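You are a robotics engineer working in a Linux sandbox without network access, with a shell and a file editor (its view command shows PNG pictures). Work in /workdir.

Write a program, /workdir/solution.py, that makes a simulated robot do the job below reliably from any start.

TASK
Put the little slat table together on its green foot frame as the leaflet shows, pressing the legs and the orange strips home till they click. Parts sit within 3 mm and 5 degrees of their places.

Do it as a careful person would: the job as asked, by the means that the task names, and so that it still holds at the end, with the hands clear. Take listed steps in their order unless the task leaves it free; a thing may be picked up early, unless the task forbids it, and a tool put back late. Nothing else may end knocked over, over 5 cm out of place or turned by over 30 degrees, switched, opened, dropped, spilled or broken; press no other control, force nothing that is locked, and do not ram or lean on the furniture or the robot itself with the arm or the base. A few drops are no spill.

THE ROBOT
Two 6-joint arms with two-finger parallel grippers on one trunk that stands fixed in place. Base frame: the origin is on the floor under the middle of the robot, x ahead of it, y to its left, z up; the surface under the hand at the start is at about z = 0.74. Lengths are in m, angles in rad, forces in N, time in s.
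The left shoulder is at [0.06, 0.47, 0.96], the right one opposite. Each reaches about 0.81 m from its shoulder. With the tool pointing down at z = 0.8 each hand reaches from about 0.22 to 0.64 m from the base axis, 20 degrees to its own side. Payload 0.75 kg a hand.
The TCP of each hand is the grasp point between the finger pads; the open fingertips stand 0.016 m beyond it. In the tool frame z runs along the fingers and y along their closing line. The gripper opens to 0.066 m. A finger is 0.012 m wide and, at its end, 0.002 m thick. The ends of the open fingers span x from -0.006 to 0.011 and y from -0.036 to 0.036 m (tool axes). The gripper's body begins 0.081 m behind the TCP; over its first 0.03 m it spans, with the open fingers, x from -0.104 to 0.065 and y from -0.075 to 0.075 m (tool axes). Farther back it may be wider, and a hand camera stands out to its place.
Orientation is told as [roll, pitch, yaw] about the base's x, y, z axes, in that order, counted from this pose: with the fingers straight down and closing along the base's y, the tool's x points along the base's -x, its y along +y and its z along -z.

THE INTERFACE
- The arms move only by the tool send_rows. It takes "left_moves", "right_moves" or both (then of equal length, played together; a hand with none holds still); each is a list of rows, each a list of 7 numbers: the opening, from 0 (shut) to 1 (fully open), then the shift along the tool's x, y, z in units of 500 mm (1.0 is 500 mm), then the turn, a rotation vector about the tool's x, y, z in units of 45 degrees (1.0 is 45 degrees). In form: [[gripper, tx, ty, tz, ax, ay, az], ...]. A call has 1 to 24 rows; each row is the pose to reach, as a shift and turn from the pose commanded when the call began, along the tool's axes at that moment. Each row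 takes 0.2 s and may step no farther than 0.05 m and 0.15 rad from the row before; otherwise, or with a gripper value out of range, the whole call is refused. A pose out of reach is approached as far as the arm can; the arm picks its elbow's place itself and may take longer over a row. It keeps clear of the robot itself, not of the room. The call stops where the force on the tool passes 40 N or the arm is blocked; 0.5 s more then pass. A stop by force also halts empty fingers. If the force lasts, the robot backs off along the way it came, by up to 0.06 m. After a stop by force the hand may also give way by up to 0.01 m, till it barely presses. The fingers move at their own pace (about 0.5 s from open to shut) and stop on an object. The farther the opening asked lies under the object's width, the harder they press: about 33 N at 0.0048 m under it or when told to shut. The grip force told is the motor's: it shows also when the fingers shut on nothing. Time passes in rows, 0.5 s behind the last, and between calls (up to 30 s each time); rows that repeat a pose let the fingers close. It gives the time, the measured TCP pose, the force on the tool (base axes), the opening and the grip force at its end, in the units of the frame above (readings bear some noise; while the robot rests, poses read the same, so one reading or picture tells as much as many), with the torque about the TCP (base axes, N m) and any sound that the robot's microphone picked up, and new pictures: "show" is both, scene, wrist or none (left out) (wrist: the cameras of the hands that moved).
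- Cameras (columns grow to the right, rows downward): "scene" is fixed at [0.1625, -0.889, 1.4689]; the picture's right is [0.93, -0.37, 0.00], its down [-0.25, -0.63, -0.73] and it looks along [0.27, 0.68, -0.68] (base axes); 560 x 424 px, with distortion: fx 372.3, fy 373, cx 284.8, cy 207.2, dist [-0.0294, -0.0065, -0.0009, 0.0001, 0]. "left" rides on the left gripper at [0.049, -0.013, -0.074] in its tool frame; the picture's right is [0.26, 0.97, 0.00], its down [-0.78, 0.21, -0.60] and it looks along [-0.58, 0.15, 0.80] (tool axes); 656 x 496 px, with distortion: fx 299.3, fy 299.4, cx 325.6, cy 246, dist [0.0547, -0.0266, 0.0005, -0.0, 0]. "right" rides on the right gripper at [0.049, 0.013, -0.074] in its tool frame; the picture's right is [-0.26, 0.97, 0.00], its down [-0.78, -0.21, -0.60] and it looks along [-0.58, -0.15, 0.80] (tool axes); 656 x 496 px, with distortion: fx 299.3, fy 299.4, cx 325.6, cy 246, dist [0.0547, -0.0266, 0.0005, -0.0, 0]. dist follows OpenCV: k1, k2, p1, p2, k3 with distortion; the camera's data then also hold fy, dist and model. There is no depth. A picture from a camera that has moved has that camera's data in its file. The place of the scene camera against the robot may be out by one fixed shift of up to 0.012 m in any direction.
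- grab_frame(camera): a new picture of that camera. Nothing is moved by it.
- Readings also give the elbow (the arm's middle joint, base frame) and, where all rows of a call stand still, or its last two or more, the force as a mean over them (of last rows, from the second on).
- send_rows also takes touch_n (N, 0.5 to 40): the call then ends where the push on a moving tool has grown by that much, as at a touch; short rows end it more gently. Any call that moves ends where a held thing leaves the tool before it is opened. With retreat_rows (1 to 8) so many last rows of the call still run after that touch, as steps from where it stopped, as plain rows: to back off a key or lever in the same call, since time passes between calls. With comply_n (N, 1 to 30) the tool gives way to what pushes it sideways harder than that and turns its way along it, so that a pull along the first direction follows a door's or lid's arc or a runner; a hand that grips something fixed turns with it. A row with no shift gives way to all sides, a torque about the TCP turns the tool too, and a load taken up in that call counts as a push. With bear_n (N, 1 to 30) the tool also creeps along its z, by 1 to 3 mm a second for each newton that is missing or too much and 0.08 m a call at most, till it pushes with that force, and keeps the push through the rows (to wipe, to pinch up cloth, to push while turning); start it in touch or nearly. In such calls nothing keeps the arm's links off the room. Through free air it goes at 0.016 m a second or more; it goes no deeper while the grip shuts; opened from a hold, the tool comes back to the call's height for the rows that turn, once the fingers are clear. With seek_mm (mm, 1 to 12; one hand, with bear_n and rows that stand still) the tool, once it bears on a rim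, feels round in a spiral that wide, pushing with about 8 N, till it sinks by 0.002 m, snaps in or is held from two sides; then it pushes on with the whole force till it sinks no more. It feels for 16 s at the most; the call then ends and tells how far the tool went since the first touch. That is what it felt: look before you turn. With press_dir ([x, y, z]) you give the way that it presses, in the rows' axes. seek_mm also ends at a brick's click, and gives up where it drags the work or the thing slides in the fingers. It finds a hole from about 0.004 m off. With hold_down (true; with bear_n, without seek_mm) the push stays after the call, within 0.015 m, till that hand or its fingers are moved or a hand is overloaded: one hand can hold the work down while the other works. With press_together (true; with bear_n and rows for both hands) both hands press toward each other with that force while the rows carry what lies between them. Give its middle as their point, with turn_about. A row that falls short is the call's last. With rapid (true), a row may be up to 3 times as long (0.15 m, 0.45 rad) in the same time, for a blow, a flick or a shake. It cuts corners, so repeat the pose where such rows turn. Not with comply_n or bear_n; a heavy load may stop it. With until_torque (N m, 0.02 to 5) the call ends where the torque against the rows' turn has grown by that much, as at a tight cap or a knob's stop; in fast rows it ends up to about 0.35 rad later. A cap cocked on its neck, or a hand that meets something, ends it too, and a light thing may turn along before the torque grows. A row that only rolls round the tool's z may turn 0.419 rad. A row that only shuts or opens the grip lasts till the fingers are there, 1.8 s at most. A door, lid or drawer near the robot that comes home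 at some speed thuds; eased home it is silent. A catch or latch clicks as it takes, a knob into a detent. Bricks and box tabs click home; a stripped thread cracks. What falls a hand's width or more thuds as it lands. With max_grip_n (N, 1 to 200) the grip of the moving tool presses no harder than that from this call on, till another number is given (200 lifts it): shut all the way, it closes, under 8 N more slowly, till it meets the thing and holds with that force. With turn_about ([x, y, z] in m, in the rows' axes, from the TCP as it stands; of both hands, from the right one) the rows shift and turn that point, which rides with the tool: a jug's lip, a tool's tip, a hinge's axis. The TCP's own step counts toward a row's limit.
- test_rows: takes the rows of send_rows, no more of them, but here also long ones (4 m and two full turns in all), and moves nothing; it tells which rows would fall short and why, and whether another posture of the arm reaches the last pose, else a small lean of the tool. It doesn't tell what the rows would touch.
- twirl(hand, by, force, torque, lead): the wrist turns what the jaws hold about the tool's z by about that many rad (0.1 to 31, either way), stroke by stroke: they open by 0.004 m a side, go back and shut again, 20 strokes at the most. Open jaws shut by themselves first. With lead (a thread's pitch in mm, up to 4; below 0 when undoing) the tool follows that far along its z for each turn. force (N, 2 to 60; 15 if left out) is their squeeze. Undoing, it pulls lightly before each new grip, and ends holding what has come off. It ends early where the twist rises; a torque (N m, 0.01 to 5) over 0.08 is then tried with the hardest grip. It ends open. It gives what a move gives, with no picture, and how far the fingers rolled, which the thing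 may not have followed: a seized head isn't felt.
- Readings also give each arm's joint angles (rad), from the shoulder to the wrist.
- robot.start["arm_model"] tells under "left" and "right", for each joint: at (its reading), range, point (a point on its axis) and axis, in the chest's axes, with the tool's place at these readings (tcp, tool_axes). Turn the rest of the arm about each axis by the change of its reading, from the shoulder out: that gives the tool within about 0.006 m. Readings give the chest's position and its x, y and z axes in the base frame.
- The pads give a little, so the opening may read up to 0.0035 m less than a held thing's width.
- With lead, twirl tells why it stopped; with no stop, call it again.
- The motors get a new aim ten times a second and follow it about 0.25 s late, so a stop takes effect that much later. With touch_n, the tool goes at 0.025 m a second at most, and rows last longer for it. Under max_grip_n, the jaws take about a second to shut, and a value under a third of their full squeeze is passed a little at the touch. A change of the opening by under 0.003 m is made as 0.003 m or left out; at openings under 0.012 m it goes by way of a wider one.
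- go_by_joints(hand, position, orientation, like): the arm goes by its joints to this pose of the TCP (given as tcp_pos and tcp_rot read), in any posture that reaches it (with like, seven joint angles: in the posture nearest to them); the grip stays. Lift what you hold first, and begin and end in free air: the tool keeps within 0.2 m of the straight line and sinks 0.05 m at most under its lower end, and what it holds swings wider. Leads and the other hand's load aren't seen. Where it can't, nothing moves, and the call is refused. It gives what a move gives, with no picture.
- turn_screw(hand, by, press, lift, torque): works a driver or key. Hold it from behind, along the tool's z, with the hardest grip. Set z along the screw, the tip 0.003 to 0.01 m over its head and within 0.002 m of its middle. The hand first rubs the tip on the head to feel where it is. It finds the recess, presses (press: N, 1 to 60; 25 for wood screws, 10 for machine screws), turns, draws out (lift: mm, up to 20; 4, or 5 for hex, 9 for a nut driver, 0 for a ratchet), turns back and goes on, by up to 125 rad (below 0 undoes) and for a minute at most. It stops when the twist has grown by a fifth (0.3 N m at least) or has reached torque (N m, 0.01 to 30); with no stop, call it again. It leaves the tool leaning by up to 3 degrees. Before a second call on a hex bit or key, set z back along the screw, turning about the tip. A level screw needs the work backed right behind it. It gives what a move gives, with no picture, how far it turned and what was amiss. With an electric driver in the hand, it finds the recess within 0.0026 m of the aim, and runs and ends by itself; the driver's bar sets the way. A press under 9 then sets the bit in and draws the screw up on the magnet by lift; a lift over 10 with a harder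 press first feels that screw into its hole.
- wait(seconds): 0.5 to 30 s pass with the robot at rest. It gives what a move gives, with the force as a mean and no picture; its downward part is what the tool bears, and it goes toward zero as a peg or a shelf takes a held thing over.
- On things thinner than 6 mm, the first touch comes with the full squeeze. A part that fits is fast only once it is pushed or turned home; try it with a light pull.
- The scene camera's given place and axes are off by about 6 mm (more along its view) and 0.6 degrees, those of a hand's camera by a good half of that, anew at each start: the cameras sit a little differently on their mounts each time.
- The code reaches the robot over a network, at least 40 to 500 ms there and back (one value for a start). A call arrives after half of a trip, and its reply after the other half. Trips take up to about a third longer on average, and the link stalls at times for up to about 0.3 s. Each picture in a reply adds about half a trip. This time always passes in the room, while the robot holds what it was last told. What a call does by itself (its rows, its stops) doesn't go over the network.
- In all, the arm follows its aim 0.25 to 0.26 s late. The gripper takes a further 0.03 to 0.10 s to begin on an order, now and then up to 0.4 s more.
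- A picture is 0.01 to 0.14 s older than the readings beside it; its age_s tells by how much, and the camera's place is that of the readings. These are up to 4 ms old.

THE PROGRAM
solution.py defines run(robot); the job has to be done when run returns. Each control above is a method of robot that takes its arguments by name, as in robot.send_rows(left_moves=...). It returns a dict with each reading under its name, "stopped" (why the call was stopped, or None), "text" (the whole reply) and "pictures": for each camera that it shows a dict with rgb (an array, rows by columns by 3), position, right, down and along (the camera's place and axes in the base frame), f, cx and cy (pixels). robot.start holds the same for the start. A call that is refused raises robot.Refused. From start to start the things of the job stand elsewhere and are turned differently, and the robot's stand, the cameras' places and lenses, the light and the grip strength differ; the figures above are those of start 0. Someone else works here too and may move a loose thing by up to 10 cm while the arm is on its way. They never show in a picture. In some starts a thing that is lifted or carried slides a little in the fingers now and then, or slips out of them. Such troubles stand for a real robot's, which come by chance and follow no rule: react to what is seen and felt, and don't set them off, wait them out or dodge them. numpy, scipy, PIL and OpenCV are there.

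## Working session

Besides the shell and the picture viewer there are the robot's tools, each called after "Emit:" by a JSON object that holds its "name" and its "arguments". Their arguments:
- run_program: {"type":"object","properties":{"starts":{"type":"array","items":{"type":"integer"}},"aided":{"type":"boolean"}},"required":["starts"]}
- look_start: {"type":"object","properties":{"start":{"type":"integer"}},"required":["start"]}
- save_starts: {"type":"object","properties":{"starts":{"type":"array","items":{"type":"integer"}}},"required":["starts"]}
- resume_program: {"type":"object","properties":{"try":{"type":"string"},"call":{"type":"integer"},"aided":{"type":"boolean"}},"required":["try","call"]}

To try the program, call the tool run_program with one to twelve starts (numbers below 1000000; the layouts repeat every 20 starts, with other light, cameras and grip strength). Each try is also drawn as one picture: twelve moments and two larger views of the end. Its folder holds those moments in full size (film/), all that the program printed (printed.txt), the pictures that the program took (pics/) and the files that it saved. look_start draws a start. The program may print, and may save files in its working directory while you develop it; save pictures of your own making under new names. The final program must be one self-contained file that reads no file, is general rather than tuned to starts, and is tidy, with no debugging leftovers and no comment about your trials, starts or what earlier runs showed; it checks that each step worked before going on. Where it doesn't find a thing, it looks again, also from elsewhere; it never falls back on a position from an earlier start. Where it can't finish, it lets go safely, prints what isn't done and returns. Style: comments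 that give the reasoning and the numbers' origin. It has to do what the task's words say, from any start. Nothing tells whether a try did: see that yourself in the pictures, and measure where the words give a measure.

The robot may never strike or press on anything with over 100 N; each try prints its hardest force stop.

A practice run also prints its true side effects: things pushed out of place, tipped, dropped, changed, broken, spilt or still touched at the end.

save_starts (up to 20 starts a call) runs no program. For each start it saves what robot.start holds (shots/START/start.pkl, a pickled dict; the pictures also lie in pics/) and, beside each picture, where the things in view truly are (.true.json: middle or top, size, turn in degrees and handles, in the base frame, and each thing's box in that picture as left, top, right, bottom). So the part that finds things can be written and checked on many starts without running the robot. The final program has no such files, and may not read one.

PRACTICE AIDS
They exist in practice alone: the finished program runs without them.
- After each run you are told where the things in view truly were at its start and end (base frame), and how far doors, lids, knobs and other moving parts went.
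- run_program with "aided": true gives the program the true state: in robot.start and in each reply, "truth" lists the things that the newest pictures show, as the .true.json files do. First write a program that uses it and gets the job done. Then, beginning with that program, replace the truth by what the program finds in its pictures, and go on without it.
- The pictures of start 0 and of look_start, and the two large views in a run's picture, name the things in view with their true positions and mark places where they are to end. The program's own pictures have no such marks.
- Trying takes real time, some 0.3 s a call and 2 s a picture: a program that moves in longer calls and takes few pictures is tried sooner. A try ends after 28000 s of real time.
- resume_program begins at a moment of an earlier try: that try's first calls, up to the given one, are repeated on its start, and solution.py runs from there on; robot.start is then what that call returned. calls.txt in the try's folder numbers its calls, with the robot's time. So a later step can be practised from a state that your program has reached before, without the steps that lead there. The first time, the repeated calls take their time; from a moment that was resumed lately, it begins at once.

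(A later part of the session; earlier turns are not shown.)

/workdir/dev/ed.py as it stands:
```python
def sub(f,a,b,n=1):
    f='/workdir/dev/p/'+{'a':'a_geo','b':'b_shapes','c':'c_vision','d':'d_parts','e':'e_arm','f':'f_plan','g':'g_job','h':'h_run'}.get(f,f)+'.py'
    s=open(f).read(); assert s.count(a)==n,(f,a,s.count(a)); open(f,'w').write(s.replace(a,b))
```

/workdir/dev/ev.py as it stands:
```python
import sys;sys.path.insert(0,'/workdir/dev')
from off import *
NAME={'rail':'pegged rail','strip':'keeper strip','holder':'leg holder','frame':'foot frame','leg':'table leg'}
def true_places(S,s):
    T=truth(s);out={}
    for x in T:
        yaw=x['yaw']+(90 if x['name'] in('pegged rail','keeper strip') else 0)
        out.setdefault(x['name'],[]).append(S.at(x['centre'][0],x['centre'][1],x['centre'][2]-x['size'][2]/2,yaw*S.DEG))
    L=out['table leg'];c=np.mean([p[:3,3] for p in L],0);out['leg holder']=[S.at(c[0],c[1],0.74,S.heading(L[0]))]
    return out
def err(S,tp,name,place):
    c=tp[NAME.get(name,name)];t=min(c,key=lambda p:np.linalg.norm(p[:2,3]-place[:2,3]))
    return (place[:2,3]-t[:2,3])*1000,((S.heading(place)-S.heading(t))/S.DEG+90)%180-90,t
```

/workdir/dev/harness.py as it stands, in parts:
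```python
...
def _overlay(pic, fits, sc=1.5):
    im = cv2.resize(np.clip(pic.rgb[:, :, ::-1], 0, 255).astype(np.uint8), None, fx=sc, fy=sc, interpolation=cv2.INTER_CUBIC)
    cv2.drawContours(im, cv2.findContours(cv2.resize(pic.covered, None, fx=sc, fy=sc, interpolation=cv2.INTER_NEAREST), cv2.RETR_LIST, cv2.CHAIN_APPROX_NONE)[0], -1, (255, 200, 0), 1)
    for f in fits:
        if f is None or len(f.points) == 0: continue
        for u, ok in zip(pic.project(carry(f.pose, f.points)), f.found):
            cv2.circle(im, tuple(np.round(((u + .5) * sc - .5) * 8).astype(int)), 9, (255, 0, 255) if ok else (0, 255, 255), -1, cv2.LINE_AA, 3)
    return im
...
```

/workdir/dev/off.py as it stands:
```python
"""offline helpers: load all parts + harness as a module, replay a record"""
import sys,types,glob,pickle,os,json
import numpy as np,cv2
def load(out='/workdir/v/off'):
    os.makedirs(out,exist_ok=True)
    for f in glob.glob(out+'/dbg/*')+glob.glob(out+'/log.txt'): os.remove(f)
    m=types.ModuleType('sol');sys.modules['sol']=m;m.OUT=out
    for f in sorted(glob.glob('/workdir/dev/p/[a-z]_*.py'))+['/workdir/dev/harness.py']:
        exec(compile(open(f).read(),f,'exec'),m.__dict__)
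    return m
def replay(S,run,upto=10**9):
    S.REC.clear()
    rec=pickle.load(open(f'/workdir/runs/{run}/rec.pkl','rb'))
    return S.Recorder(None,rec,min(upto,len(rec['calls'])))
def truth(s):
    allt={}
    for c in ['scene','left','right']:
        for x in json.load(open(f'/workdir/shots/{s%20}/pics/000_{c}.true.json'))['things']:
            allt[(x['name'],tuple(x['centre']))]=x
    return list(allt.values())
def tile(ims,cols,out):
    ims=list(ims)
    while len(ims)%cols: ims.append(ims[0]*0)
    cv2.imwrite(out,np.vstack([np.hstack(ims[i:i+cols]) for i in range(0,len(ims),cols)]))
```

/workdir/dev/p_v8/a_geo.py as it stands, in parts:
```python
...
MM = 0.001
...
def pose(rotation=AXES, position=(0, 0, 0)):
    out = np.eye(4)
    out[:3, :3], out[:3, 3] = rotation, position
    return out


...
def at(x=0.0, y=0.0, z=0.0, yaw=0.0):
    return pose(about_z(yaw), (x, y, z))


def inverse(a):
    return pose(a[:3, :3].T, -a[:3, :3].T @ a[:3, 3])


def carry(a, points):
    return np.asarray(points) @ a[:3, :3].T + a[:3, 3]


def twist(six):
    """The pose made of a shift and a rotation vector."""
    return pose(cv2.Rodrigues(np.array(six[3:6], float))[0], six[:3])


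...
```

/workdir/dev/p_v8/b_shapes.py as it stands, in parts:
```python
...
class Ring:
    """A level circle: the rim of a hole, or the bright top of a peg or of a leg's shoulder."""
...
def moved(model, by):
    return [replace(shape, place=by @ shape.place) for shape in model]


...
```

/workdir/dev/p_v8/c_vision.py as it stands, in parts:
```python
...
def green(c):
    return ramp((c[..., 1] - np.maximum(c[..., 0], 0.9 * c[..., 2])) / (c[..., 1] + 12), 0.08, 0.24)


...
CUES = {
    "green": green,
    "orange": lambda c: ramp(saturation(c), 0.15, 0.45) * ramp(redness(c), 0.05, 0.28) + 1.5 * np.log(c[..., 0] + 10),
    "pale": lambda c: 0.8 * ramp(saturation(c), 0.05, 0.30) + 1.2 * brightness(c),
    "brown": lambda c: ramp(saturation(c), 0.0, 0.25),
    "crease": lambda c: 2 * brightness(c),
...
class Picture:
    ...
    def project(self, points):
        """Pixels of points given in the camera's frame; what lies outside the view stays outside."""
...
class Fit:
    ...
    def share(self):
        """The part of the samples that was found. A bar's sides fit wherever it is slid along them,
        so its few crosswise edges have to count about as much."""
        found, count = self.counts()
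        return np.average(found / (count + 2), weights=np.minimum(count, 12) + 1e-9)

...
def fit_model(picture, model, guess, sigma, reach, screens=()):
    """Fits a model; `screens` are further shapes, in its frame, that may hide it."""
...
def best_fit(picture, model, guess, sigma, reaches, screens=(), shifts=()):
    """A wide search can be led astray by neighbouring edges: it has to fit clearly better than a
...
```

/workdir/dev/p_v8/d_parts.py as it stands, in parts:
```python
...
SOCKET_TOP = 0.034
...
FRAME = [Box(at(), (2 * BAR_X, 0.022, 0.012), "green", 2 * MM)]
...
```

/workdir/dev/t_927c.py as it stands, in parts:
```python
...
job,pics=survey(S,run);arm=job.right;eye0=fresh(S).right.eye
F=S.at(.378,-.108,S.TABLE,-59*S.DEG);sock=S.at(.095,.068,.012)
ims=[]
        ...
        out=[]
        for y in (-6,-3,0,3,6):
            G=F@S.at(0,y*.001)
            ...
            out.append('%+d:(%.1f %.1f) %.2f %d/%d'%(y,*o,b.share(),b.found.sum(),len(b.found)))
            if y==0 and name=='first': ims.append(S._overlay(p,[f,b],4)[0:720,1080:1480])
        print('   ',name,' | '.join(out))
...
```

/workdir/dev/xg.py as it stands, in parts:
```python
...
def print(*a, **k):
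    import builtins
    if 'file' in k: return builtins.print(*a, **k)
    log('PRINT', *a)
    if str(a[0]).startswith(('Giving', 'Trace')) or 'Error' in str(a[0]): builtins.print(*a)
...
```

View /workdir/v/m.png

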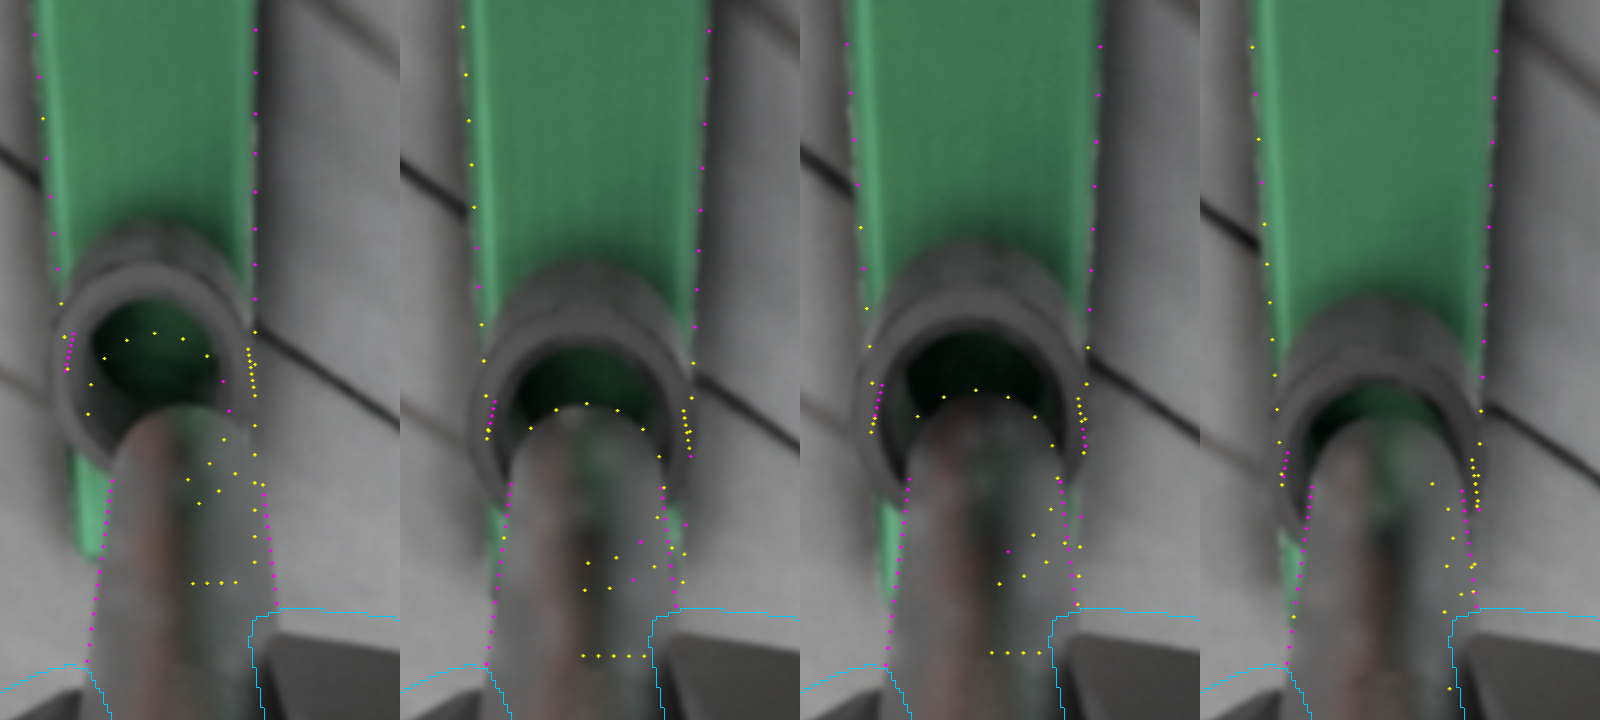

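```bash
cd /workdir && grep -n "screens\|best_fit(\|fit_bar(\|fit_model(\|fit_edges(\|fitter(" dev/p/*.py | cut -c1-190; ls runs/*/rec.pkl | cut -d/ -f2 | cut -d_ -f1 | uniq -c | tr '\n' ';'; sed -n 225,295p dev/p/g_job.py
```

```text
dev/p/c_vision.py:166:def fit_edges(picture, samples, guess, sigma, reach):
dev/p/c_vision.py:207:def fit_model(picture, model, guess, sigma, reach, screens=()):
dev/p/c_vision.py:208:    """Fits a model; `screens` are further shapes, in its frame, that may hide it."""
dev/p/c_vision.py:211:        free = ~unseen([*model, *screens], eye, edges[0])
dev/p/c_vision.py:214:    return fit_edges(picture, samples, guess, sigma, reach)
dev/p/c_vision.py:217:def best_fit(picture, model, guess, sigma, reaches, screens=(), shifts=()):
dev/p/c_vision.py:222:        return fit_model(picture, model, guess @ shift, sigma, reach, moved(screens, inverse(shift)))
dev/p/c_vision.py:233:def fit_bar(picture, model, guess, sigma, reaches, screens=()):
dev/p/c_vision.py:236:    best = best_fit(picture, model, guess, sigma, reaches, screens)
dev/p/c_vision.py:238:    rival = max((fit_model(picture, model, start, sigma, 8, moved(screens, inverse(start) @ guess))
dev/p/e_arm.py:172:        fit = max((fit_edges(merged, lambda eye: edges, inverse(self.eye), [4 * MM] * 3 + [0.006] * 3, reach)
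dev/p/g_job.py:95:        fit = fit_model(picture, model, guess, LOOSE * reach / 12, reach)
dev/p/g_job.py:260:        fit = fitter(picture, thing.kind.model, inverse(camera) @ thing.place, sigma, reaches,
dev/p/g_job.py:474:        fit = fitter(picture, moved(kind.model, inverse(pivot)), inverse(arm.eye) @ thing.held @ pivot,
dev/p/g_job.py:488:        fit = best_fit(picture, model, inverse(camera) @ before, sigma, reaches,
dev/p/g_job.py:577:        fit = fit_bar(picture, kind.model, inverse(camera) @ place, LET_GO, (3, 8, 24),
      2 010;      6 011;      2 012;      1 013;      1 014;      1 015;      1 016;      1 017;      1 018;      6 019;     12 020;      1 021;     12 022;      3 024;      1 025;      1 026;      1 027;      1 028;      1 029;      1 031;      1 032;      6 036;      1 037;      1 038;      1 039;      1 040;      6 041;      1 043;      1 044;      1 045;      1 052;                return sightings
        return []

    def find_again(self, arm, thing):
        """Searches round the place where the thing was last known to be. It may have rolled over."""
        wanted = self.of_kind(LEG_HOLDER)[0] if thing.kind is LEGS else thing
        before, upright = wanted.place, wanted.kind.upright or wanted.kind
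        near, pictures = np.r_[thing.place[:2, 3], TABLE], []
        sightings = self.search_level(arm, wanted, near, pictures)
        if not sightings and upright in ON_SIDE:
            sightings = self.search_leaning(arm, wanted, near, pictures)
        if not sightings:
            raise Trouble(f"the {thing.kind.name} is nowhere to be seen")
        _, picture, fit, found = max(sightings, key=lambda sighting: sighting[2].found.sum() * sighting[2].share())
        log("kinds", [(bool(s[3].kind.upright), int(s[2].found.sum()), round(s[2].share(), 2)) for s in sightings])
        wanted.kind, wanted.place = found.kind, picture.arm.camera(picture) @ fit.pose
        if wanted.kind is STRIPS and shows_underside(picture, wanted):
            wanted.kind = ON_BACK
        place = wanted.place @ at(yaw=np.pi * (wanted.place[:3, 0] @ before[:3, 0] < 0))
        log("again", wanted.kind.name, "(back)" if wanted.kind is ON_BACK else "(side)" if wanted.kind.upright else "", untwist(place) * 1000, pic=(picture, fit))
        if (np.abs(place[2, :2]) < [0.05, 0.12]).all():  # level, as far as a picture tells of a narrow bar
            level = min((TABLE, upright.level), key=lambda z: abs(z - place[2, 3]))
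            place = at(*place[:2, 3], level, heading(place))
        wanted.place = place
        for leg in self.of_kind(LEGS) if thing.kind is LEGS else ():
            leg.place = place @ inverse(before) @ leg.place

    # -- taking a part and laying it down

    def look_at(self, arm, thing, reaches, sigma):
        """Brings the thing's place up to date; it has to be about where it was."""
        picture = arm.picture()
        camera = arm.camera(picture)
        near = [other for other in self.things if np.linalg.norm(gap(other.place, thing.place)[:2]) < 0.12]
        fitter = {LEGS: partial(best_fit, shifts=ROUND_ABOUT), FOOT: best_fit}.get(thing.kind, fit_bar)
        fit = fitter(picture, thing.kind.model, inverse(camera) @ thing.place, sigma, reaches,
                     moved(others(near, [thing]), inverse(thing.place)))
        log("look", thing.kind.name, len(fit.found), np.r_[fit.share(), fit.shares()] * 100, untwist(inverse(thing.place) @ camera @ fit.pose) * 1000, pic=(picture, fit))
        one_sided = (thing.kind.span or thing is self.frame) and fit.shares()[:2].min() < 0.18
        if fit.share() < 0.35 or one_sided or abs((inverse(thing.place) @ camera @ fit.pose)[0, 3]) > SLID:
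            raise Trouble(f"the {thing.kind.name} is not where it was")
        thing.place = camera @ fit.pose
        return picture

    def grasp(self, arm, thing, hold, from_hand=False):
        """Comes at the thing from its top, looking three times on the way, and shuts the fingers on it.
        What has fallen, or is held up by the other hand, may be a centimetre off at the first look."""
        def goal(above):
            return thing.place @ at(z=above) @ hold

        kind = thing.kind
        clear = kind.height - carry(hold, PAD)[2] + 0.012  # this much higher, the fingertips pass over it
        arm.travel(goal(max(clear + 0.01, 0.05)))
        lying = not (from_hand or thing.fallen) and thing.place[2, 2] > np.cos(2.5 * DEG)
        self.look_at(arm, thing, *(((8, 24), LYING) if lying else ((8, 24, 48), LOOSE)))
        arm.glide(goal(clear))
        picture = self.look_at(arm, thing, (4, 12), 1.5 * JUST_SEEN)
        if from_hand and shows_underside(picture, thing):
            raise Trouble(f"the {kind.name} turns its underside to the hand")
        arm.settle(goal(clear), ROUGHLY)
        arm.glide(goal(3 * MM), pace=0.012)
        self.look_at(arm, thing, (4, 12), 1.5 * JUST_SEEN)
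        arm.settle(goal(0), CLOSELY)
        arm.grip(0)
        log("gripped", round(arm.width * 1000, 1), arm.miss(goal(0)) * 1000)
        if not arm.holds(kind.width):
            raise Trouble(f"the fingers did not close on the {kind.name}")
        # The pads centre a part and turn it square to them; it keeps its place and pitch along them.
        held = inverse(arm.tool()) @ thing.place
        thing.held = pose(about_y(np.arctan2(held[0, 2], held[2, 2])), held[:3, 3] * [1, 0, 1])
```

```bash
cd /workdir && cat > dev/t_sock0.py <<'E'
import sys;sys.path.insert(0,'/workdir/dev')
from ev import *
cases=[]
for run in sorted(d for p in ('020_*','022_*','036_*','041_*','052_*') for d in glob.glob('/workdir/runs/'+p)):
    R=None;prev=None;k=0
    for f in sorted(glob.glob(run+'/dbg/*.pkl')):
        d=pickle.load(open(f,'rb'))
        if d['what'][0]=='table' and prev['what'][:2]==('in hand','leg') and len(d['args'][0][0])>5:
            if R is None: R=pickle.load(open(run+'/rec.pkl','rb'))['calls']
            p=list(R[d['call']][2]['pictures'].values())[0]
            if d['what'][1]<100: cases.append((f,p,d))
        prev=d
print(len(cases));pickle.dump(cases,open('/workdir/v/sock.pkl','wb'))
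E
python dev/t_sock0.py; cat > dev/t_sock.py <<'E'
import sys,time;sys.path.insert(0,'/workdir/dev')
from ev import *
S=load('/workdir/v/off0');np.set_printoptions(precision=2,suppress=True,formatter=None)
mk=lambda m:[getattr(S,n)(**k) for n,k in m]
S.CUES['socket']=lambda c:-S.green(c)
cases=pickle.load(open('/workdir/v/sock.pkl','rb'))
feet=[S.Ring(S.at(x,y,.012),.012,'socket') for x in(-.095,.095) for y in(-.068,.068)]
rows=[];ims=[]
for f,p,d in cases[::2]:
    pic=S.Picture(p);pic.covered=np.unpackbits(d['covered'])[:pic.covered.size].reshape(pic.covered.shape)
    model,guess,sigma,_,screens=d['args'][0];model,screens=mk(model),mk(screens);P=d['poses'][0]
    screens=S.moved(screens,S.inverse(P)@guess)
    foot=screens[0].place[:3,3];sock=S.at(np.sign(foot[0])*.095,np.sign(foot[1])*.068,.034)
    a=S.fit_model(pic,model,P,S.LYING,4,screens);b=S.fit_model(pic,model+feet,P,S.LYING,4,screens)
    isfoot=(np.abs(b.points[:,2]-.012)<1e-6)&(np.abs(np.hypot(*(np.abs(b.points[:,:2])-[.095,.068]).T)-.012)<1e-5)
    o=(S.inverse(a.pose@sock)@b.pose@sock)[:3,3]*1000;eye=S.inverse(P@sock)[:2,3];eye/=np.linalg.norm(eye)
    rows.append([a.share(),b.share(),isfoot.sum(),b.found[isfoot].sum(),o[:2]@eye,o[2]])
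    if len(rows)%14==1:
        u=pic.project(S.carry(b.pose,sock[:3,3])).astype(int);im=cv2.copyMakeBorder(S._overlay(pic,[b],3),300,300,300,300,0)
        ims.append(im[u[1]*3+100:u[1]*3+400,u[0]*3+180:u[0]*3+420])
r=np.array(rows);print(len(r));print(np.percentile(r,[5,25,50,75,95],axis=0))
tile(ims[:12],6,'/workdir/v/m.png')
E
python dev/t_sock.py
```

```text
238
119
[[ 0.37  0.33  4.    0.   -0.27 -0.13]
 [ 0.57  0.56  8.    4.5  -0.01 -0.01]
 [ 0.64  0.66  8.    6.    0.04  0.03]
 [ 0.7   0.7   9.    7.    0.15  0.12]
 [ 0.76  0.79 13.    8.    0.32  0.3 ]]
```

View /workdir/v/m.png

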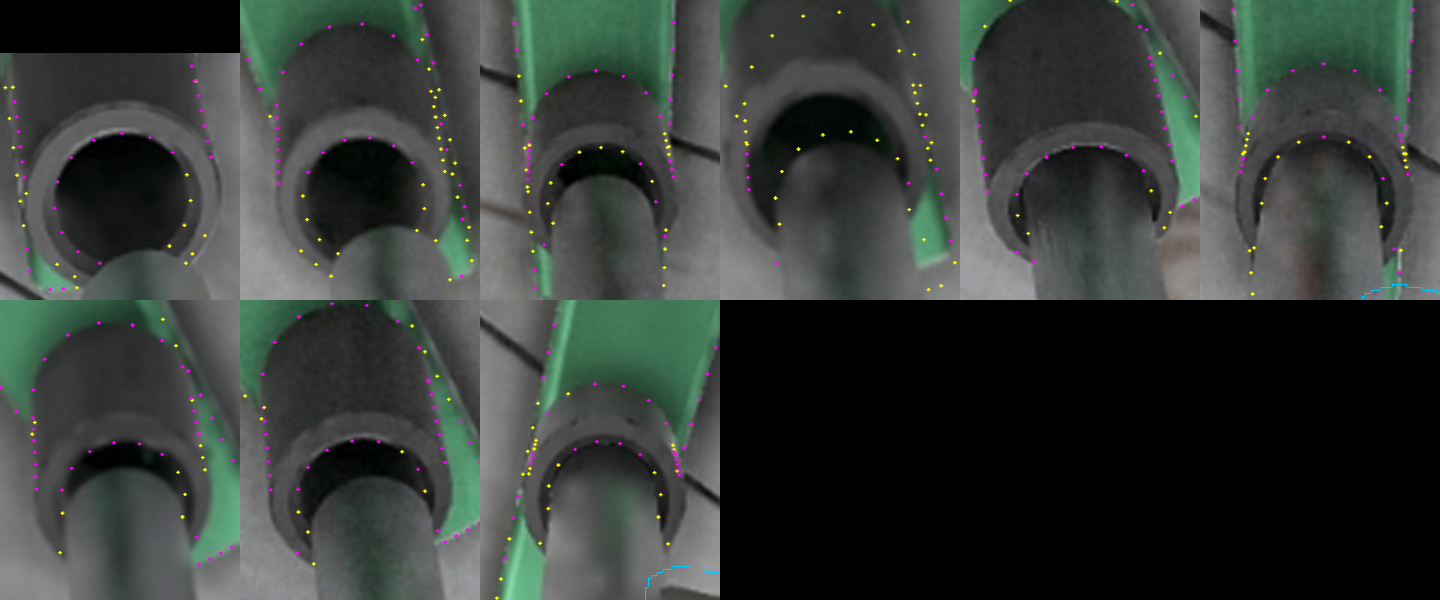

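```bash
cd /workdir && cat > dev/t_sock2.py <<'E'
import sys,time;sys.path.insert(0,'/workdir/dev')
from ev import *
S=load('/workdir/v/off'+sys.argv[1]);np.set_printoptions(precision=2,suppress=True,formatter=None)
mk=lambda m:[getattr(S,n)(**k) for n,k in m]
S.CUES['socket']=lambda c:-S.green(c)
cases=pickle.load(open('/workdir/v/sock.pkl','rb'))
class Wide(S.Ring):
    def edges(self,eye):
        for e in S.Ring.edges(self,eye): yield (*e[:4],.012)
feet=[S.Ring(S.at(x,y,.012),.012,'socket') for x in(-.095,.095) for y in(-.068,.068)]
wide=[Wide(r.place,r.radius,r.cue) for r in feet]
rng=np.random.default_rng(int(sys.argv[1]));res={}
for f,p,d in cases[int(sys.argv[1])::4]:
    pic=S.Picture(p);pic.covered=np.unpackbits(d['covered'])[:pic.covered.size].reshape(pic.covered.shape)
    model,guess,sigma,_,screens=d['args'][0];model,screens=mk(model),mk(screens);P=d['poses'][0]
    model=S.FRAME+model[len(S.FRAME):]
    cam=S.moved(screens,guess);foot=screens[0].place[:3,3];sock=S.at(np.sign(foot[0])*.095,np.sign(foot[1])*.068,.034)
    ref=max((S.fit_model(pic,model+wide,P@S.at(0,y),S.LYING,8,S.moved(cam,S.inverse(P@S.at(0,y)))) for y in(-.004,0,.004)),key=lambda f:f.found.sum()).pose
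    for sg,reaches,name,sizes in ((S.LYING,(8,24),'first',(2,4,7)),(S.JUST_SEEN,(4,12),'later',(2,4))):
        for size in sizes:
            g=ref@S.twist(np.r_[rng.normal()*.001,rng.choice([-1,1])*size*.001,rng.normal()*.0007,0,0,rng.normal()*.005])
            for v,m in (('old',model),('feet',model+feet),('wide',model+wide)):
                b=S.best_fit(pic,m,g,sg,reaches,S.moved(cam,S.inverse(g)),S.ROUND_ABOUT)
                res.setdefault((name,size,v),[]).append(np.linalg.norm((S.inverse(ref@sock)@b.pose@sock)[:2,3])*1000)
pickle.dump(res,open(f'/tmp/sock{sys.argv[1]}.pkl','wb'))
E
export OMP_NUM_THREADS=1; (timeout 560 python dev/t_sock2.py 0 & timeout 560 python dev/t_sock2.py 1; wait); python - <<'E'
import pickle,numpy as np
a,b=[pickle.load(open(f'/tmp/sock{i}.pkl','rb')) for i in(0,1)]
for k in a:
    e=np.array(a[k]+b[k]);print(k,len(e),'median %.2f  >1mm %d  >2mm %d'%(np.median(e),(e>1).sum(),(e>2).sum()))
E
```

```text
('first', 2, 'old') 120 median 0.19  >1mm 6  >2mm 1
('first', 2, 'feet') 120 median 0.17  >1mm 0  >2mm 0
('first', 2, 'wide') 120 median 0.17  >1mm 0  >2mm 0
('first', 4, 'old') 120 median 0.31  >1mm 5  >2mm 1
('first', 4, 'feet') 120 median 0.20  >1mm 2  >2mm 2
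('first', 4, 'wide') 120 median 0.20  >1mm 2  >2mm 2
('first', 7, 'old') 120 median 0.36  >1mm 18  >2mm 7
('first', 7, 'feet') 120 median 0.19  >1mm 6  >2mm 2
('first', 7, 'wide') 120 median 0.20  >1mm 5  >2mm 1
('later', 2, 'old') 120 median 0.38  >1mm 18  >2mm 1
('later', 2, 'feet') 120 median 0.28  >1mm 4  >2mm 2
('later', 2, 'wide') 120 median 0.28  >1mm 4  >2mm 2
('later', 4, 'old') 120 median 0.46  >1mm 20  >2mm 6
('later', 4, 'feet') 120 median 0.38  >1mm 12  >2mm 2
('later', 4, 'wide') 120 median 0.39  >1mm 9  >2mm 1
```

```bash
cd /workdir/dev && cat ed.py && python - <<'E'
from ed import sub
sub('d','''        FRAME.append(Ring(at(_x, _y, SOCKET_TOP), 0.0087, "hole"))
''','''        FRAME.append(Ring(at(_x, _y, SOCKET_TOP), 0.0087, "hole"))
        # A leg held over the socket hides most of its hole; its foot still tells its place along the bar.
        FRAME.append(Ring(at(_x, _y, 0.012), 0.012, "socket"))
''')
sub('c','''    "finger": lambda''','''    "socket": lambda c: -green(c),
    "finger": lambda''')
sub('b','"""A level circle: the rim of a hole, or the bright top of a peg or of a leg\'s shoulder."""','"""A level circle: the rim of a hole, a socket\'s foot, or the bright top of a peg or a leg\'s shoulder."""')
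E
grep -n "FRAME" p/*.py | cut -c1-170; cd ..; python dev/t_927c.py 163 166 180 185 199
```

```text
def sub(f,a,b,n=1):
    f='/workdir/dev/p/'+{'a':'a_geo','b':'b_shapes','c':'c_vision','d':'d_parts','e':'e_arm','f':'f_plan','g':'g_job','h':'h_run'}.get(f,f)+'.py'
    s=open(f).read(); assert s.count(a)==n,(f,a,s.count(a)); open(f,'w').write(s.replace(a,b))
p/d_parts.py:16:FRAME = [Box(at(), (2 * BAR_X, 0.022, 0.012), "green", 2 * MM)]
p/d_parts.py:18:    FRAME.append(Box(at(_x), (0.026, 0.200, 0.012), "green", 2 * MM))
p/d_parts.py:20:        FRAME.append(Post(at(_x, _y, 0.012), 0.012, SOCKET_TOP - 0.012, "black"))
p/d_parts.py:21:        FRAME.append(Ring(at(_x, _y, SOCKET_TOP), 0.0087, "hole"))
p/d_parts.py:23:        FRAME.append(Ring(at(_x, _y, 0.012), 0.012, "socket"))
p/f_plan.py:61:FOOT = Kind("foot frame", FRAME, green, TABLE, 0.022, FOOT_HOLDS)
p/f_plan.py:208:    sites = np.concatenate([[frame.place], ground.free(FRAME, sites)])
p/g_job.py:60:        return FRAME + [shape for kind, seat in self.built for shape in moved(kind.model, seat)]
p/g_job.py:102:        guess = at(z=TABLE) @ top.find(FRAME, green, 4 * DEG)[1]
p/g_job.py:159:        top.strike_out(self.frame.place, FRAME)
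163 leg foot from socket of F [ 4.4  0.4 47.9]
    first -6:(8.4 -2.9) 0.39 40/87 | -3:(8.4 -2.9) 0.38 37/82 | +0:(7.9 0.8) 0.35 36/85 | +3:(5.0 -0.9) 0.31 18/79 | +6:(2.8 -3.9) 0.24 13/73
    later -6:(4.9 -0.8) 0.29 15/76 | -3:(5.3 0.3) 0.29 15/79 | +0:(5.3 -0.1) 0.27 15/81 | +3:(4.9 -0.8) 0.29 15/76 | +6:(5.3 0.3) 0.29 15/79
166 leg foot from socket of F [ 8.1  0.5 29.4]
    first -6:(8.3 -3.9) 0.25 22/67 | -3:(8.2 -2.8) 0.28 22/67 | +0:(8.1 2.7) 0.24 18/67 | +3:(7.8 1.9) 0.26 17/56 | +6:(8.4 12.6) 0.23 14/47
    later -6:(4.0 -5.9) 0.25 12/58 | -3:(3.5 -3.6) 0.24 14/64 | +0:(8.1 3.3) 0.25 18/57 | +3:(4.6 -1.5) 0.23 12/59 | +6:(5.3 1.0) 0.17 11/57
180 leg foot from socket of F [ 7.3  2.7 24.6]
    first -6:(8.1 -3.7) 0.30 22/63 | -3:(8.3 -2.5) 0.37 28/65 | +0:(8.1 2.9) 0.30 22/65 | +3:(8.3 3.5) 0.31 21/61 | +6:(8.3 3.8) 0.32 21/56
    later -6:(5.8 -11.9) 0.20 11/59 | -3:(2.6 -4.3) 0.19 11/60 | +0:(2.6 -1.5) 0.18 9/61 | +3:(4.4 -1.1) 0.20 10/59 | +6:(4.6 -0.1) 0.17 8/55
185 leg foot from socket of F [ 7. -3. 30.]
    first -6:(8.0 -2.8) 0.31 24/65 | -3:(8.1 -2.8) 0.28 22/64 | +0:(8.1 4.9) 0.26 16/54 | +3:(7.5 2.6) 0.37 21/55 | +6:(8.2 10.1) 0.30 17/45
    later -6:(2.3 -5.9) 0.22 11/60 | -3:(1.8 -3.8) 0.23 12/57 | +0:(7.6 4.0) 0.31 18/56 | +3:(7.2 1.8) 0.34 17/56 | +6:(7.7 10.4) 0.30 15/45
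199 leg foot from socket of F [ 7.6  4.5 24.2]
    first -6:(8.1 -3.9) 0.33 25/64 | -3:(8.1 -2.7) 0.28 23/63 | +0:(8.1 3.5) 0.30 22/65 | +3:(8.1 4.7) 0.26 18/64 | +6:(1.8 7.0) 0.21 10/49
    later -6:(5.3 -5.8) 0.26 13/60 | -3:(2.8 -4.0) 0.22 13/62 | +0:(4.8 -4.6) 0.25 13/60 | +3:(4.5 -1.5) 0.25 13/58 | +6:(0.6 6.1) 0.08 4/48
```

View /workdir/v/m.png

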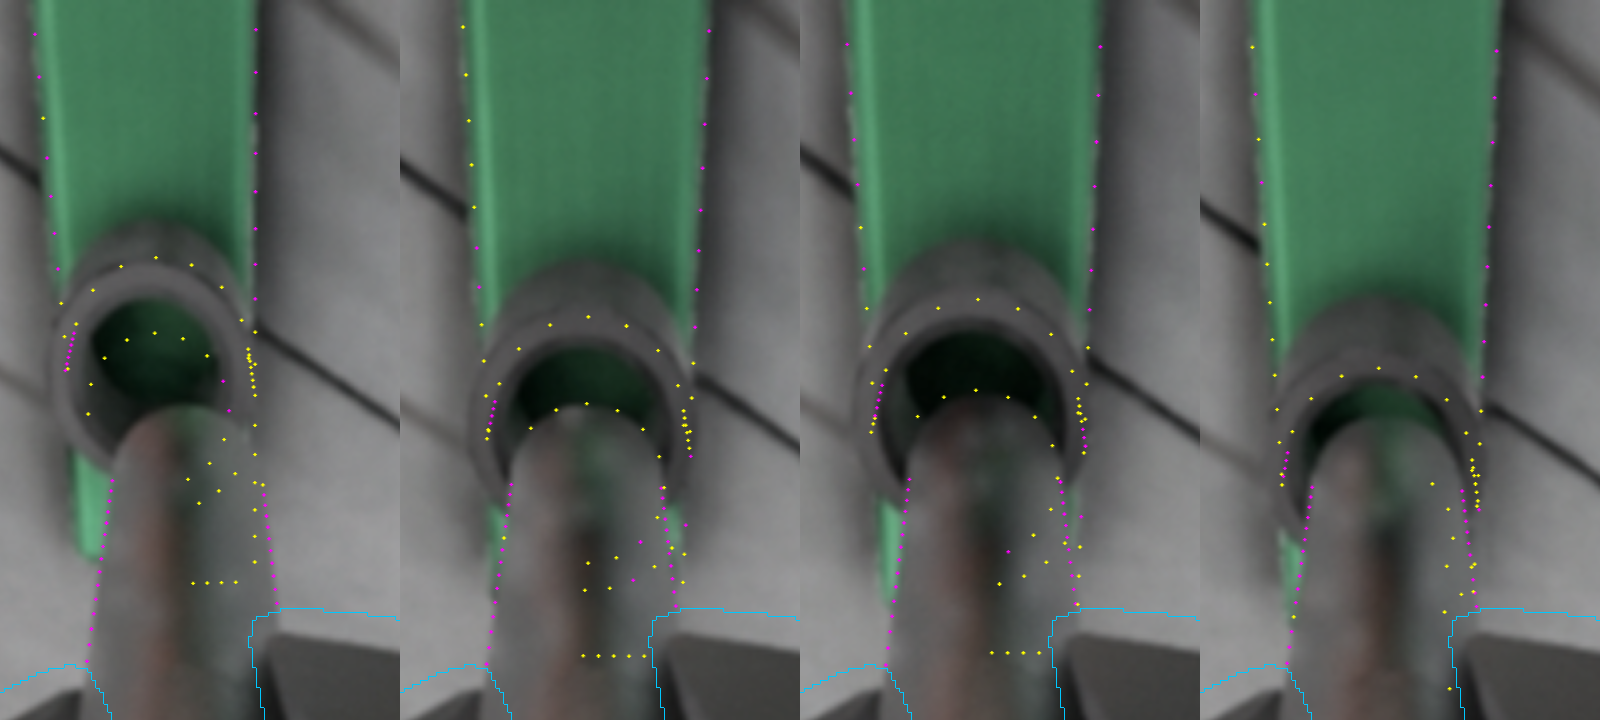

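```bash
cd /workdir && sed -i 's/^F=S.at(.378,-.108,S.TABLE,-59\*S.DEG);/F=S.at(.378,-.108,S.TABLE,-59*S.DEG)@S.at(.0082,-.0028);/; s/for y in (-6,-3,0,3,6)/for y in (-3,0,3,6,9)/; s/if y==0 and/if y==6 and/' dev/t_927c.py && cat >> dev/t_927c.py <<'E'
E
sed -i 's/^run=.051_start927./run="051_start927"\nif os.environ.get("OLD"): S.FRAME[:]=[s for s in S.FRAME if s.cue!="socket"]/' dev/t_927c.py; echo OLD; OLD=1 python dev/t_927c.py 163 166 180 185 199; echo NEW; python dev/t_927c.py 163 166 180 185 199
```

```text
OLD
163 leg foot from socket of F [-3.8  3.2 47.9]
    first -3:(-0.1 -0.1) 0.37 36/71 | +0:(0.2 0.0) 0.45 35/67 | +3:(-0.2 4.1) 0.48 38/68 | +6:(-0.0 5.7) 0.49 38/67 | +9:(-0.0 5.7) 0.45 35/68
    later -3:(0.1 0.6) 0.42 35/66 | +0:(-0.0 -0.0) 0.39 34/67 | +3:(-0.2 3.2) 0.46 39/68 | +6:(0.1 5.7) 0.39 33/67 | +9:(0.1 5.2) 0.42 35/68
166 leg foot from socket of F [-0.1  3.3 29.4]
    first -3:(0.2 0.1) 0.37 23/54 | +0:(0.1 0.0) 0.37 23/56 | +3:(-0.6 4.2) 0.34 19/53 | +6:(-0.0 8.6) 0.41 20/44 | +9:(0.1 7.7) 0.34 17/45
    later -3:(-0.1 -1.4) 0.30 20/56 | +0:(2.3 3.4) 0.34 14/50 | +3:(-0.4 4.3) 0.29 18/55 | +6:(-0.1 5.8) 0.30 18/53 | +9:(-0.1 8.5) 0.33 17/46
180 leg foot from socket of F [-0.9  5.5 24.6]
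    first -3:(-0.1 -0.9) 0.40 25/53 | +0:(0.1 0.3) 0.41 27/55 | +3:(-0.0 5.9) 0.36 23/56 | +6:(0.1 0.3) 0.41 27/55 | +9:(0.1 7.7) 0.35 19/47
    later -3:(-0.1 -1.1) 0.36 23/53 | +0:(0.1 0.3) 0.41 27/55 | +3:(0.1 7.4) 0.39 23/50 | +6:(0.0 6.2) 0.37 23/54 | +9:(0.1 8.6) 0.32 18/47
185 leg foot from socket of F [-1.2 -0.2 30. ]
    first -3:(0.0 -1.4) 0.29 22/56 | +0:(-1.1 3.6) 0.43 22/55 | +3:(-1.0 4.2) 0.54 26/51 | +6:(-0.2 7.2) 0.40 20/47 | +9:(-0.1 7.9) 0.34 16/45
    later -3:(-0.1 0.2) 0.36 22/51 | +0:(-0.2 0.1) 0.35 23/53 | +3:(-0.8 3.9) 0.43 21/51 | +6:(-0.3 6.5) 0.39 20/49 | +9:(-0.1 8.7) 0.35 17/45
199 leg foot from socket of F [-0.6  7.3 24.2]
    first -3:(-0.1 -1.1) 0.40 25/54 | +0:(0.0 0.2) 0.38 23/53 | +3:(-0.1 6.1) 0.37 24/55 | +6:(0.0 0.2) 0.36 23/53 | +9:(-0.1 6.9) 0.34 22/55
    later -3:(-0.1 -1.3) 0.44 27/54 | +0:(-0.2 -1.5) 0.45 29/56 | +3:(-0.1 -1.1) 0.42 25/53 | +6:(-0.1 6.2) 0.37 24/55 | +9:(-0.1 5.4) 0.39 25/55
NEW
163 leg foot from socket of F [-3.8  3.2 47.9]
    first -3:(0.2 -0.0) 0.46 40/79 | +0:(0.2 -0.0) 0.46 40/80 | +3:(0.2 -0.0) 0.46 41/82 | +6:(0.2 -0.0) 0.46 40/79 | +9:(0.0 5.7) 0.32 34/82
    later -3:(-0.1 -0.3) 0.36 40/83 | +0:(-0.0 -0.1) 0.40 40/80 | +3:(-0.2 3.1) 0.37 39/82 | +6:(0.2 0.2) 0.37 35/78 | +9:(0.1 5.2) 0.29 32/81
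166 leg foot from socket of F [-0.1  3.3 29.4]
    first -3:(0.2 -0.8) 0.35 27/63 | +0:(0.1 -0.1) 0.34 23/62 | +3:(0.1 0.0) 0.36 24/59 | +6:(0.1 -0.0) 0.35 23/61 | +9:(0.1 7.7) 0.27 17/53
    later -3:(-0.0 0.0) 0.33 22/59 | +0:(-0.1 -0.1) 0.32 22/62 | +3:(0.1 -1.0) 0.32 26/63 | +6:(-0.0 0.0) 0.33 22/59 | +9:(-0.1 8.5) 0.27 17/54
180 leg foot from socket of F [-0.9  5.5 24.6]
    first -3:(-0.2 -0.9) 0.42 30/63 | +0:(-0.0 0.2) 0.43 30/63 | +3:(-0.1 -0.0) 0.42 30/63 | +6:(0.0 0.3) 0.43 30/63 | +9:(0.1 7.7) 0.28 19/55
    later -3:(-0.1 -1.0) 0.37 25/60 | +0:(0.0 0.3) 0.44 31/63 | +3:(-0.1 -0.9) 0.38 25/62 | +6:(0.1 0.4) 0.42 30/63 | +9:(0.1 8.6) 0.26 18/55
185 leg foot from socket of F [-1.2 -0.2 30. ]
    first -3:(-0.2 -0.1) 0.35 27/64 | +0:(-0.1 0.0) 0.35 25/61 | +3:(-0.0 0.1) 0.39 28/57 | +6:(-0.2 7.2) 0.33 20/55 | +9:(-0.5 13.2) 0.35 20/57
    later -3:(-0.2 0.1) 0.36 25/59 | +0:(-0.2 0.0) 0.35 25/61 | +3:(-0.8 3.9) 0.37 22/59 | +6:(-0.3 6.5) 0.32 20/57 | +9:(-0.1 8.7) 0.29 17/53
199 leg foot from socket of F [-0.6  7.3 24.2]
    first -3:(-0.1 -1.1) 0.41 30/61 | +0:(-0.0 0.1) 0.38 29/60 | +3:(-0.1 -1.1) 0.44 31/60 | +6:(-0.0 0.1) 0.38 29/60 | +9:(-0.1 6.8) 0.30 23/63
    later -3:(-0.1 -1.2) 0.41 29/61 | +0:(-0.1 -1.3) 0.43 31/63 | +3:(-0.1 -1.1) 0.39 27/60 | +6:(-0.1 6.2) 0.31 24/63 | +9:(-0.1 5.5) 0.32 25/63
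```

View /workdir/v/m.png

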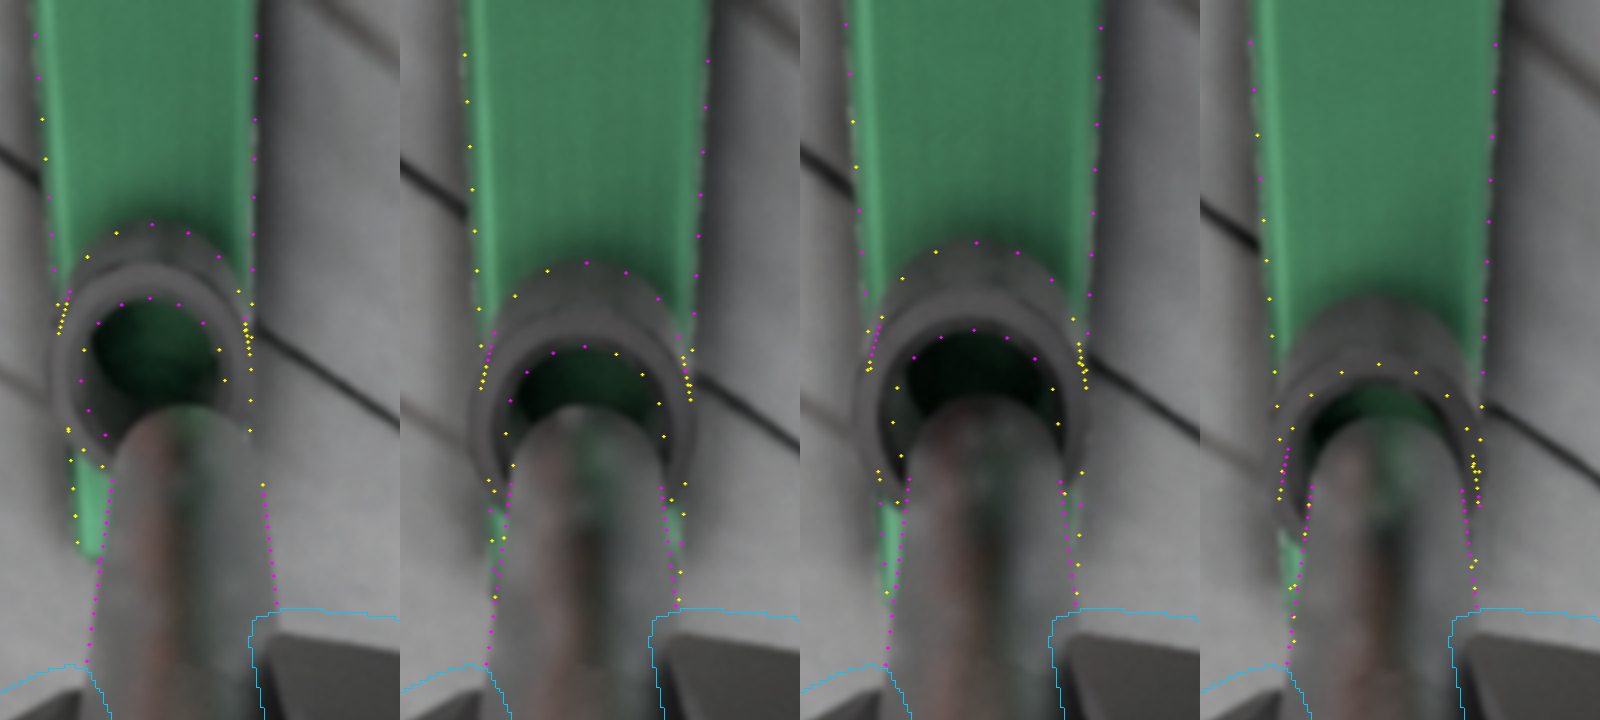

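```bash
cd /workdir/dev && python - <<'E'
from ed import sub
sub('b','''            yield self.radius * out, along, out, self.cue, min(self.radius, 4 * MM)
''','''            # Nothing near a socket's foot looks like it, so it may be searched for widely.
            yield self.radius * out, along, out, self.cue, min(self.radius, 12 * MM if self.cue == "socket" else 4 * MM)
''')
E
cd ..; python dev/t_927c.py 163 166 180 185 199 213 218; cat dev/t_kit.py | head -30
```

```text
163 leg foot from socket of F [-3.8  3.2 47.9]
    first -3:(0.2 -0.0) 0.42 39/83 | +0:(0.2 -0.0) 0.46 40/80 | +3:(0.2 -0.0) 0.46 39/76 | +6:(0.2 -0.0) 0.44 38/77 | +9:(-0.2 4.9) 0.33 33/81
    later -3:(0.2 0.1) 0.42 38/78 | +0:(-0.0 -0.1) 0.40 40/80 | +3:(-0.2 3.1) 0.37 39/82 | +6:(0.2 0.1) 0.42 38/78 | +9:(-0.2 3.6) 0.41 41/81
166 leg foot from socket of F [-0.1  3.3 29.4]
    first -3:(0.2 -0.8) 0.35 27/63 | +0:(0.1 -0.1) 0.34 23/62 | +3:(0.1 0.0) 0.36 24/59 | +6:(0.1 -0.0) 0.35 23/61 | +9:(0.0 7.8) 0.27 17/54
    later -3:(-0.0 0.0) 0.33 22/59 | +0:(-0.1 -0.1) 0.32 22/62 | +3:(0.1 -1.0) 0.32 26/63 | +6:(-0.0 0.0) 0.33 22/59 | +9:(-0.1 8.5) 0.27 17/54
180 leg foot from socket of F [-0.9  5.5 24.6]
    first -3:(-0.2 -0.9) 0.42 30/63 | +0:(-0.0 0.2) 0.43 30/63 | +3:(0.2 0.3) 0.39 28/62 | +6:(0.3 0.4) 0.40 25/56 | +9:(0.1 7.7) 0.28 19/55
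    later -3:(-0.1 -1.0) 0.37 25/60 | +0:(0.0 0.3) 0.44 31/63 | +3:(-0.1 -0.9) 0.38 25/62 | +6:(0.1 0.4) 0.42 30/63 | +9:(0.1 8.6) 0.26 18/55
185 leg foot from socket of F [-1.2 -0.2 30. ]
    first -3:(-0.2 -0.1) 0.34 26/64 | +0:(-0.1 0.0) 0.35 25/61 | +3:(-0.0 0.1) 0.39 28/57 | +6:(0.4 -0.3) 0.43 26/50 | +9:(-0.5 13.2) 0.36 21/57
    later -3:(-0.2 0.1) 0.36 25/59 | +0:(-0.2 0.0) 0.35 25/61 | +3:(-0.2 -0.1) 0.35 26/63 | +6:(-0.3 6.5) 0.32 20/57 | +9:(-0.1 8.7) 0.29 17/53
199 leg foot from socket of F [-0.6  7.3 24.2]
    first -3:(-0.1 -1.1) 0.41 30/61 | +0:(-0.0 0.1) 0.38 29/60 | +3:(-0.1 -1.1) 0.44 31/60 | +6:(0.3 0.2) 0.34 23/58 | +9:(-0.1 6.8) 0.30 23/63
    later -3:(-0.1 -1.2) 0.41 29/61 | +0:(-0.1 -1.3) 0.43 31/63 | +3:(-0.1 -1.1) 0.39 27/60 | +6:(-0.1 6.2) 0.31 24/63 | +9:(-0.1 5.5) 0.32 25/63
213 leg foot from socket of F [-0.5 10.8 24.2]
    first -3:(-0.5 -0.4) 0.31 23/62 | +0:(-0.2 0.4) 0.31 21/59 | +3:(-0.6 5.1) 0.29 22/59 | +6:(-0.1 0.5) 0.34 21/56 | +9:(-0.1 9.7) 0.27 21/62
    later -3:(-0.5 -1.0) 0.34 24/62 | +0:(-0.3 0.4) 0.30 19/58 | +3:(-0.5 -0.9) 0.38 24/59 | +6:(-0.2 6.4) 0.26 19/60 | +9:(-0.3 5.6) 0.27 22/61
218 leg foot from socket of F [-0.5  8.9 30.3]
    first -3:(0.2 0.1) 0.44 34/65 | +0:(0.2 0.1) 0.44 33/62 | +3:(0.1 0.2) 0.43 31/60 | +6:(0.2 0.2) 0.44 31/56 | +9:(-0.0 9.7) 0.24 19/62
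    later -3:(0.1 0.3) 0.40 29/60 | +0:(0.1 0.2) 0.35 27/62 | +3:(0.2 -0.6) 0.28 20/61 | +6:(0.1 0.3) 0.40 29/60 | +9:(-0.0 9.2) 0.20 17/61
import sys,time;sys.path.insert(0,'/workdir/dev')
from offpics import *
S=load('/workdir/v/off'+sys.argv[1]);np.set_printoptions(precision=0,suppress=True)
runs=[r for r in RUNS if len(sys.argv)<3 or any(k in r for k in sys.argv[2:])]
for run in runs[int(sys.argv[1])::2]:
    S.log=lambda *a,**k:None
    job,pics=survey(S,run);tp=true_places(S,int(run.split('start')[1]));out=[];t=time.time()
    sight=job.sight;shares=[]
    def sight2(*a):
        r=sight(*a);shares.extend(min(x[2].share(),x[2].found.mean()) for x in r);return r
    job.sight=sight2
    def lg(*a,**k):
        if a[0]=='search':
            e=np.linalg.norm(err(S,tp,a[1],S.at(*a[3]/1000))[0]);out.append(f'{a[1][:2]}{a[2]*100:.0f}/{max(shares+[0])*100:.0f}'+('' if e<25 else '!' if not a[5] else '!!!')+('x' if e<25 and not a[5] else ''));shares.clear()
    S.log=lg;S.calibrate_=S.calibrate;S.calibrate=lambda *a:None
    ok=job.find_kit(pics);S.calibrate=S.calibrate_
    print(run[:3],run[-3:],'ok' if ok else 'FAIL',' '.join(out),'%.0fs'%(time.time()-t),flush=True)
```

```bash
cd /workdir && cmp solution.py dev/final_v8.py && echo "solution.py = v8"; cd dev && python - <<'E'
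from ed import sub
sub('b','''            # Nothing near a socket's foot looks like it, so it may be searched for widely.
            yield self.radius * out, along, out, self.cue, min(self.radius, 12 * MM if self.cue == "socket" else 4 * MM)
''','''            yield self.radius * out, along, out, self.cue, min(self.radius, 4 * MM)
''')
E
diff -r p p_v8 -x __pycache__; sed -n 86,125p p/g_job.py
```

```text
solution.py = v8
diff -r -x __pycache__ p/b_shapes.py p_v8/b_shapes.py
101c101
<     """A level circle: the rim of a hole, a socket's foot, or the bright top of a peg or a leg's shoulder."""
---
>     """A level circle: the rim of a hole, or the bright top of a peg or of a leg's shoulder."""
diff -r -x __pycache__ p/c_vision.py p_v8/c_vision.py
49d48
<     "socket": lambda c: -green(c),
diff -r -x __pycache__ p/d_parts.py p_v8/d_parts.py
22,23d21
<         # A leg held over the socket hides most of its hole; its foot still tells its place along the bar.
<         FRAME.append(Ring(at(_x, _y, 0.012), 0.012, "socket"))
                return [arm.picture()]
        return []

    def sight(self, picture, thing, guess, reach):
        """Fits the thing, free in all six directions. Returns the sighting if it is a clear one."""
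        model = self.model_of(thing)
        guess = inverse(picture.arm.camera(picture)) @ guess
        if picture.shows(carry(guess, rim(model))).mean() < 0.5:
            return []
        fit = fit_model(picture, model, guess, LOOSE * reach / 12, reach)
        clear = fit.found.sum() > 40 and min(fit.found.mean(), fit.share()) > 0.45
        return [(picture.arm, picture, fit, thing)] if clear else []

    def sight_frame(self, picture):
        """Looks for the frame in the whole picture, and improves the calibration with it."""
        top = TopView([picture], WORK_X, (-0.4, 0.4), TABLE + 0.012)
        guess = at(z=TABLE) @ top.find(FRAME, green, 4 * DEG)[1]
        if self.frame.place is not None and guess[:3, 0] @ self.frame.place[:3, 0] < 0:
            guess = guess @ at(yaw=np.pi)
        sighting = self.sight(picture, self.frame, guess, 20)
        if sighting:
            self.frame.place = guess if self.frame.place is None else self.frame.place
            self.sightings += sighting
            calibrate(self.arms, self.sightings)
        return bool(sighting)

    def survey(self, arm):
        """Pictures of the arm's side of the table from 0.4 m above, then of the frame with the wrist
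        in three different postures, which show how the joints' readings are off."""
        self.clear_for(arm)
        pictures = []
        for x, y, yaw, tilt in SURVEY:
            arm.travel(tool_at((x, y * arm.sign, 1.05), yaw * DEG * arm.sign, tilt * DEG))
            pictures.append(arm.picture())
            if len(pictures) >= 4 and arm.find_eye(pictures):
                break
        else:
            raise Trouble(f"the {arm.side} camera does not show its fingers clearly")
        any(map(self.sight_frame, pictures[::-1]))
        for x, y in itertools.product((0.45, 0.33, 0.57), (0.05, -0.08, 0.18)):
```

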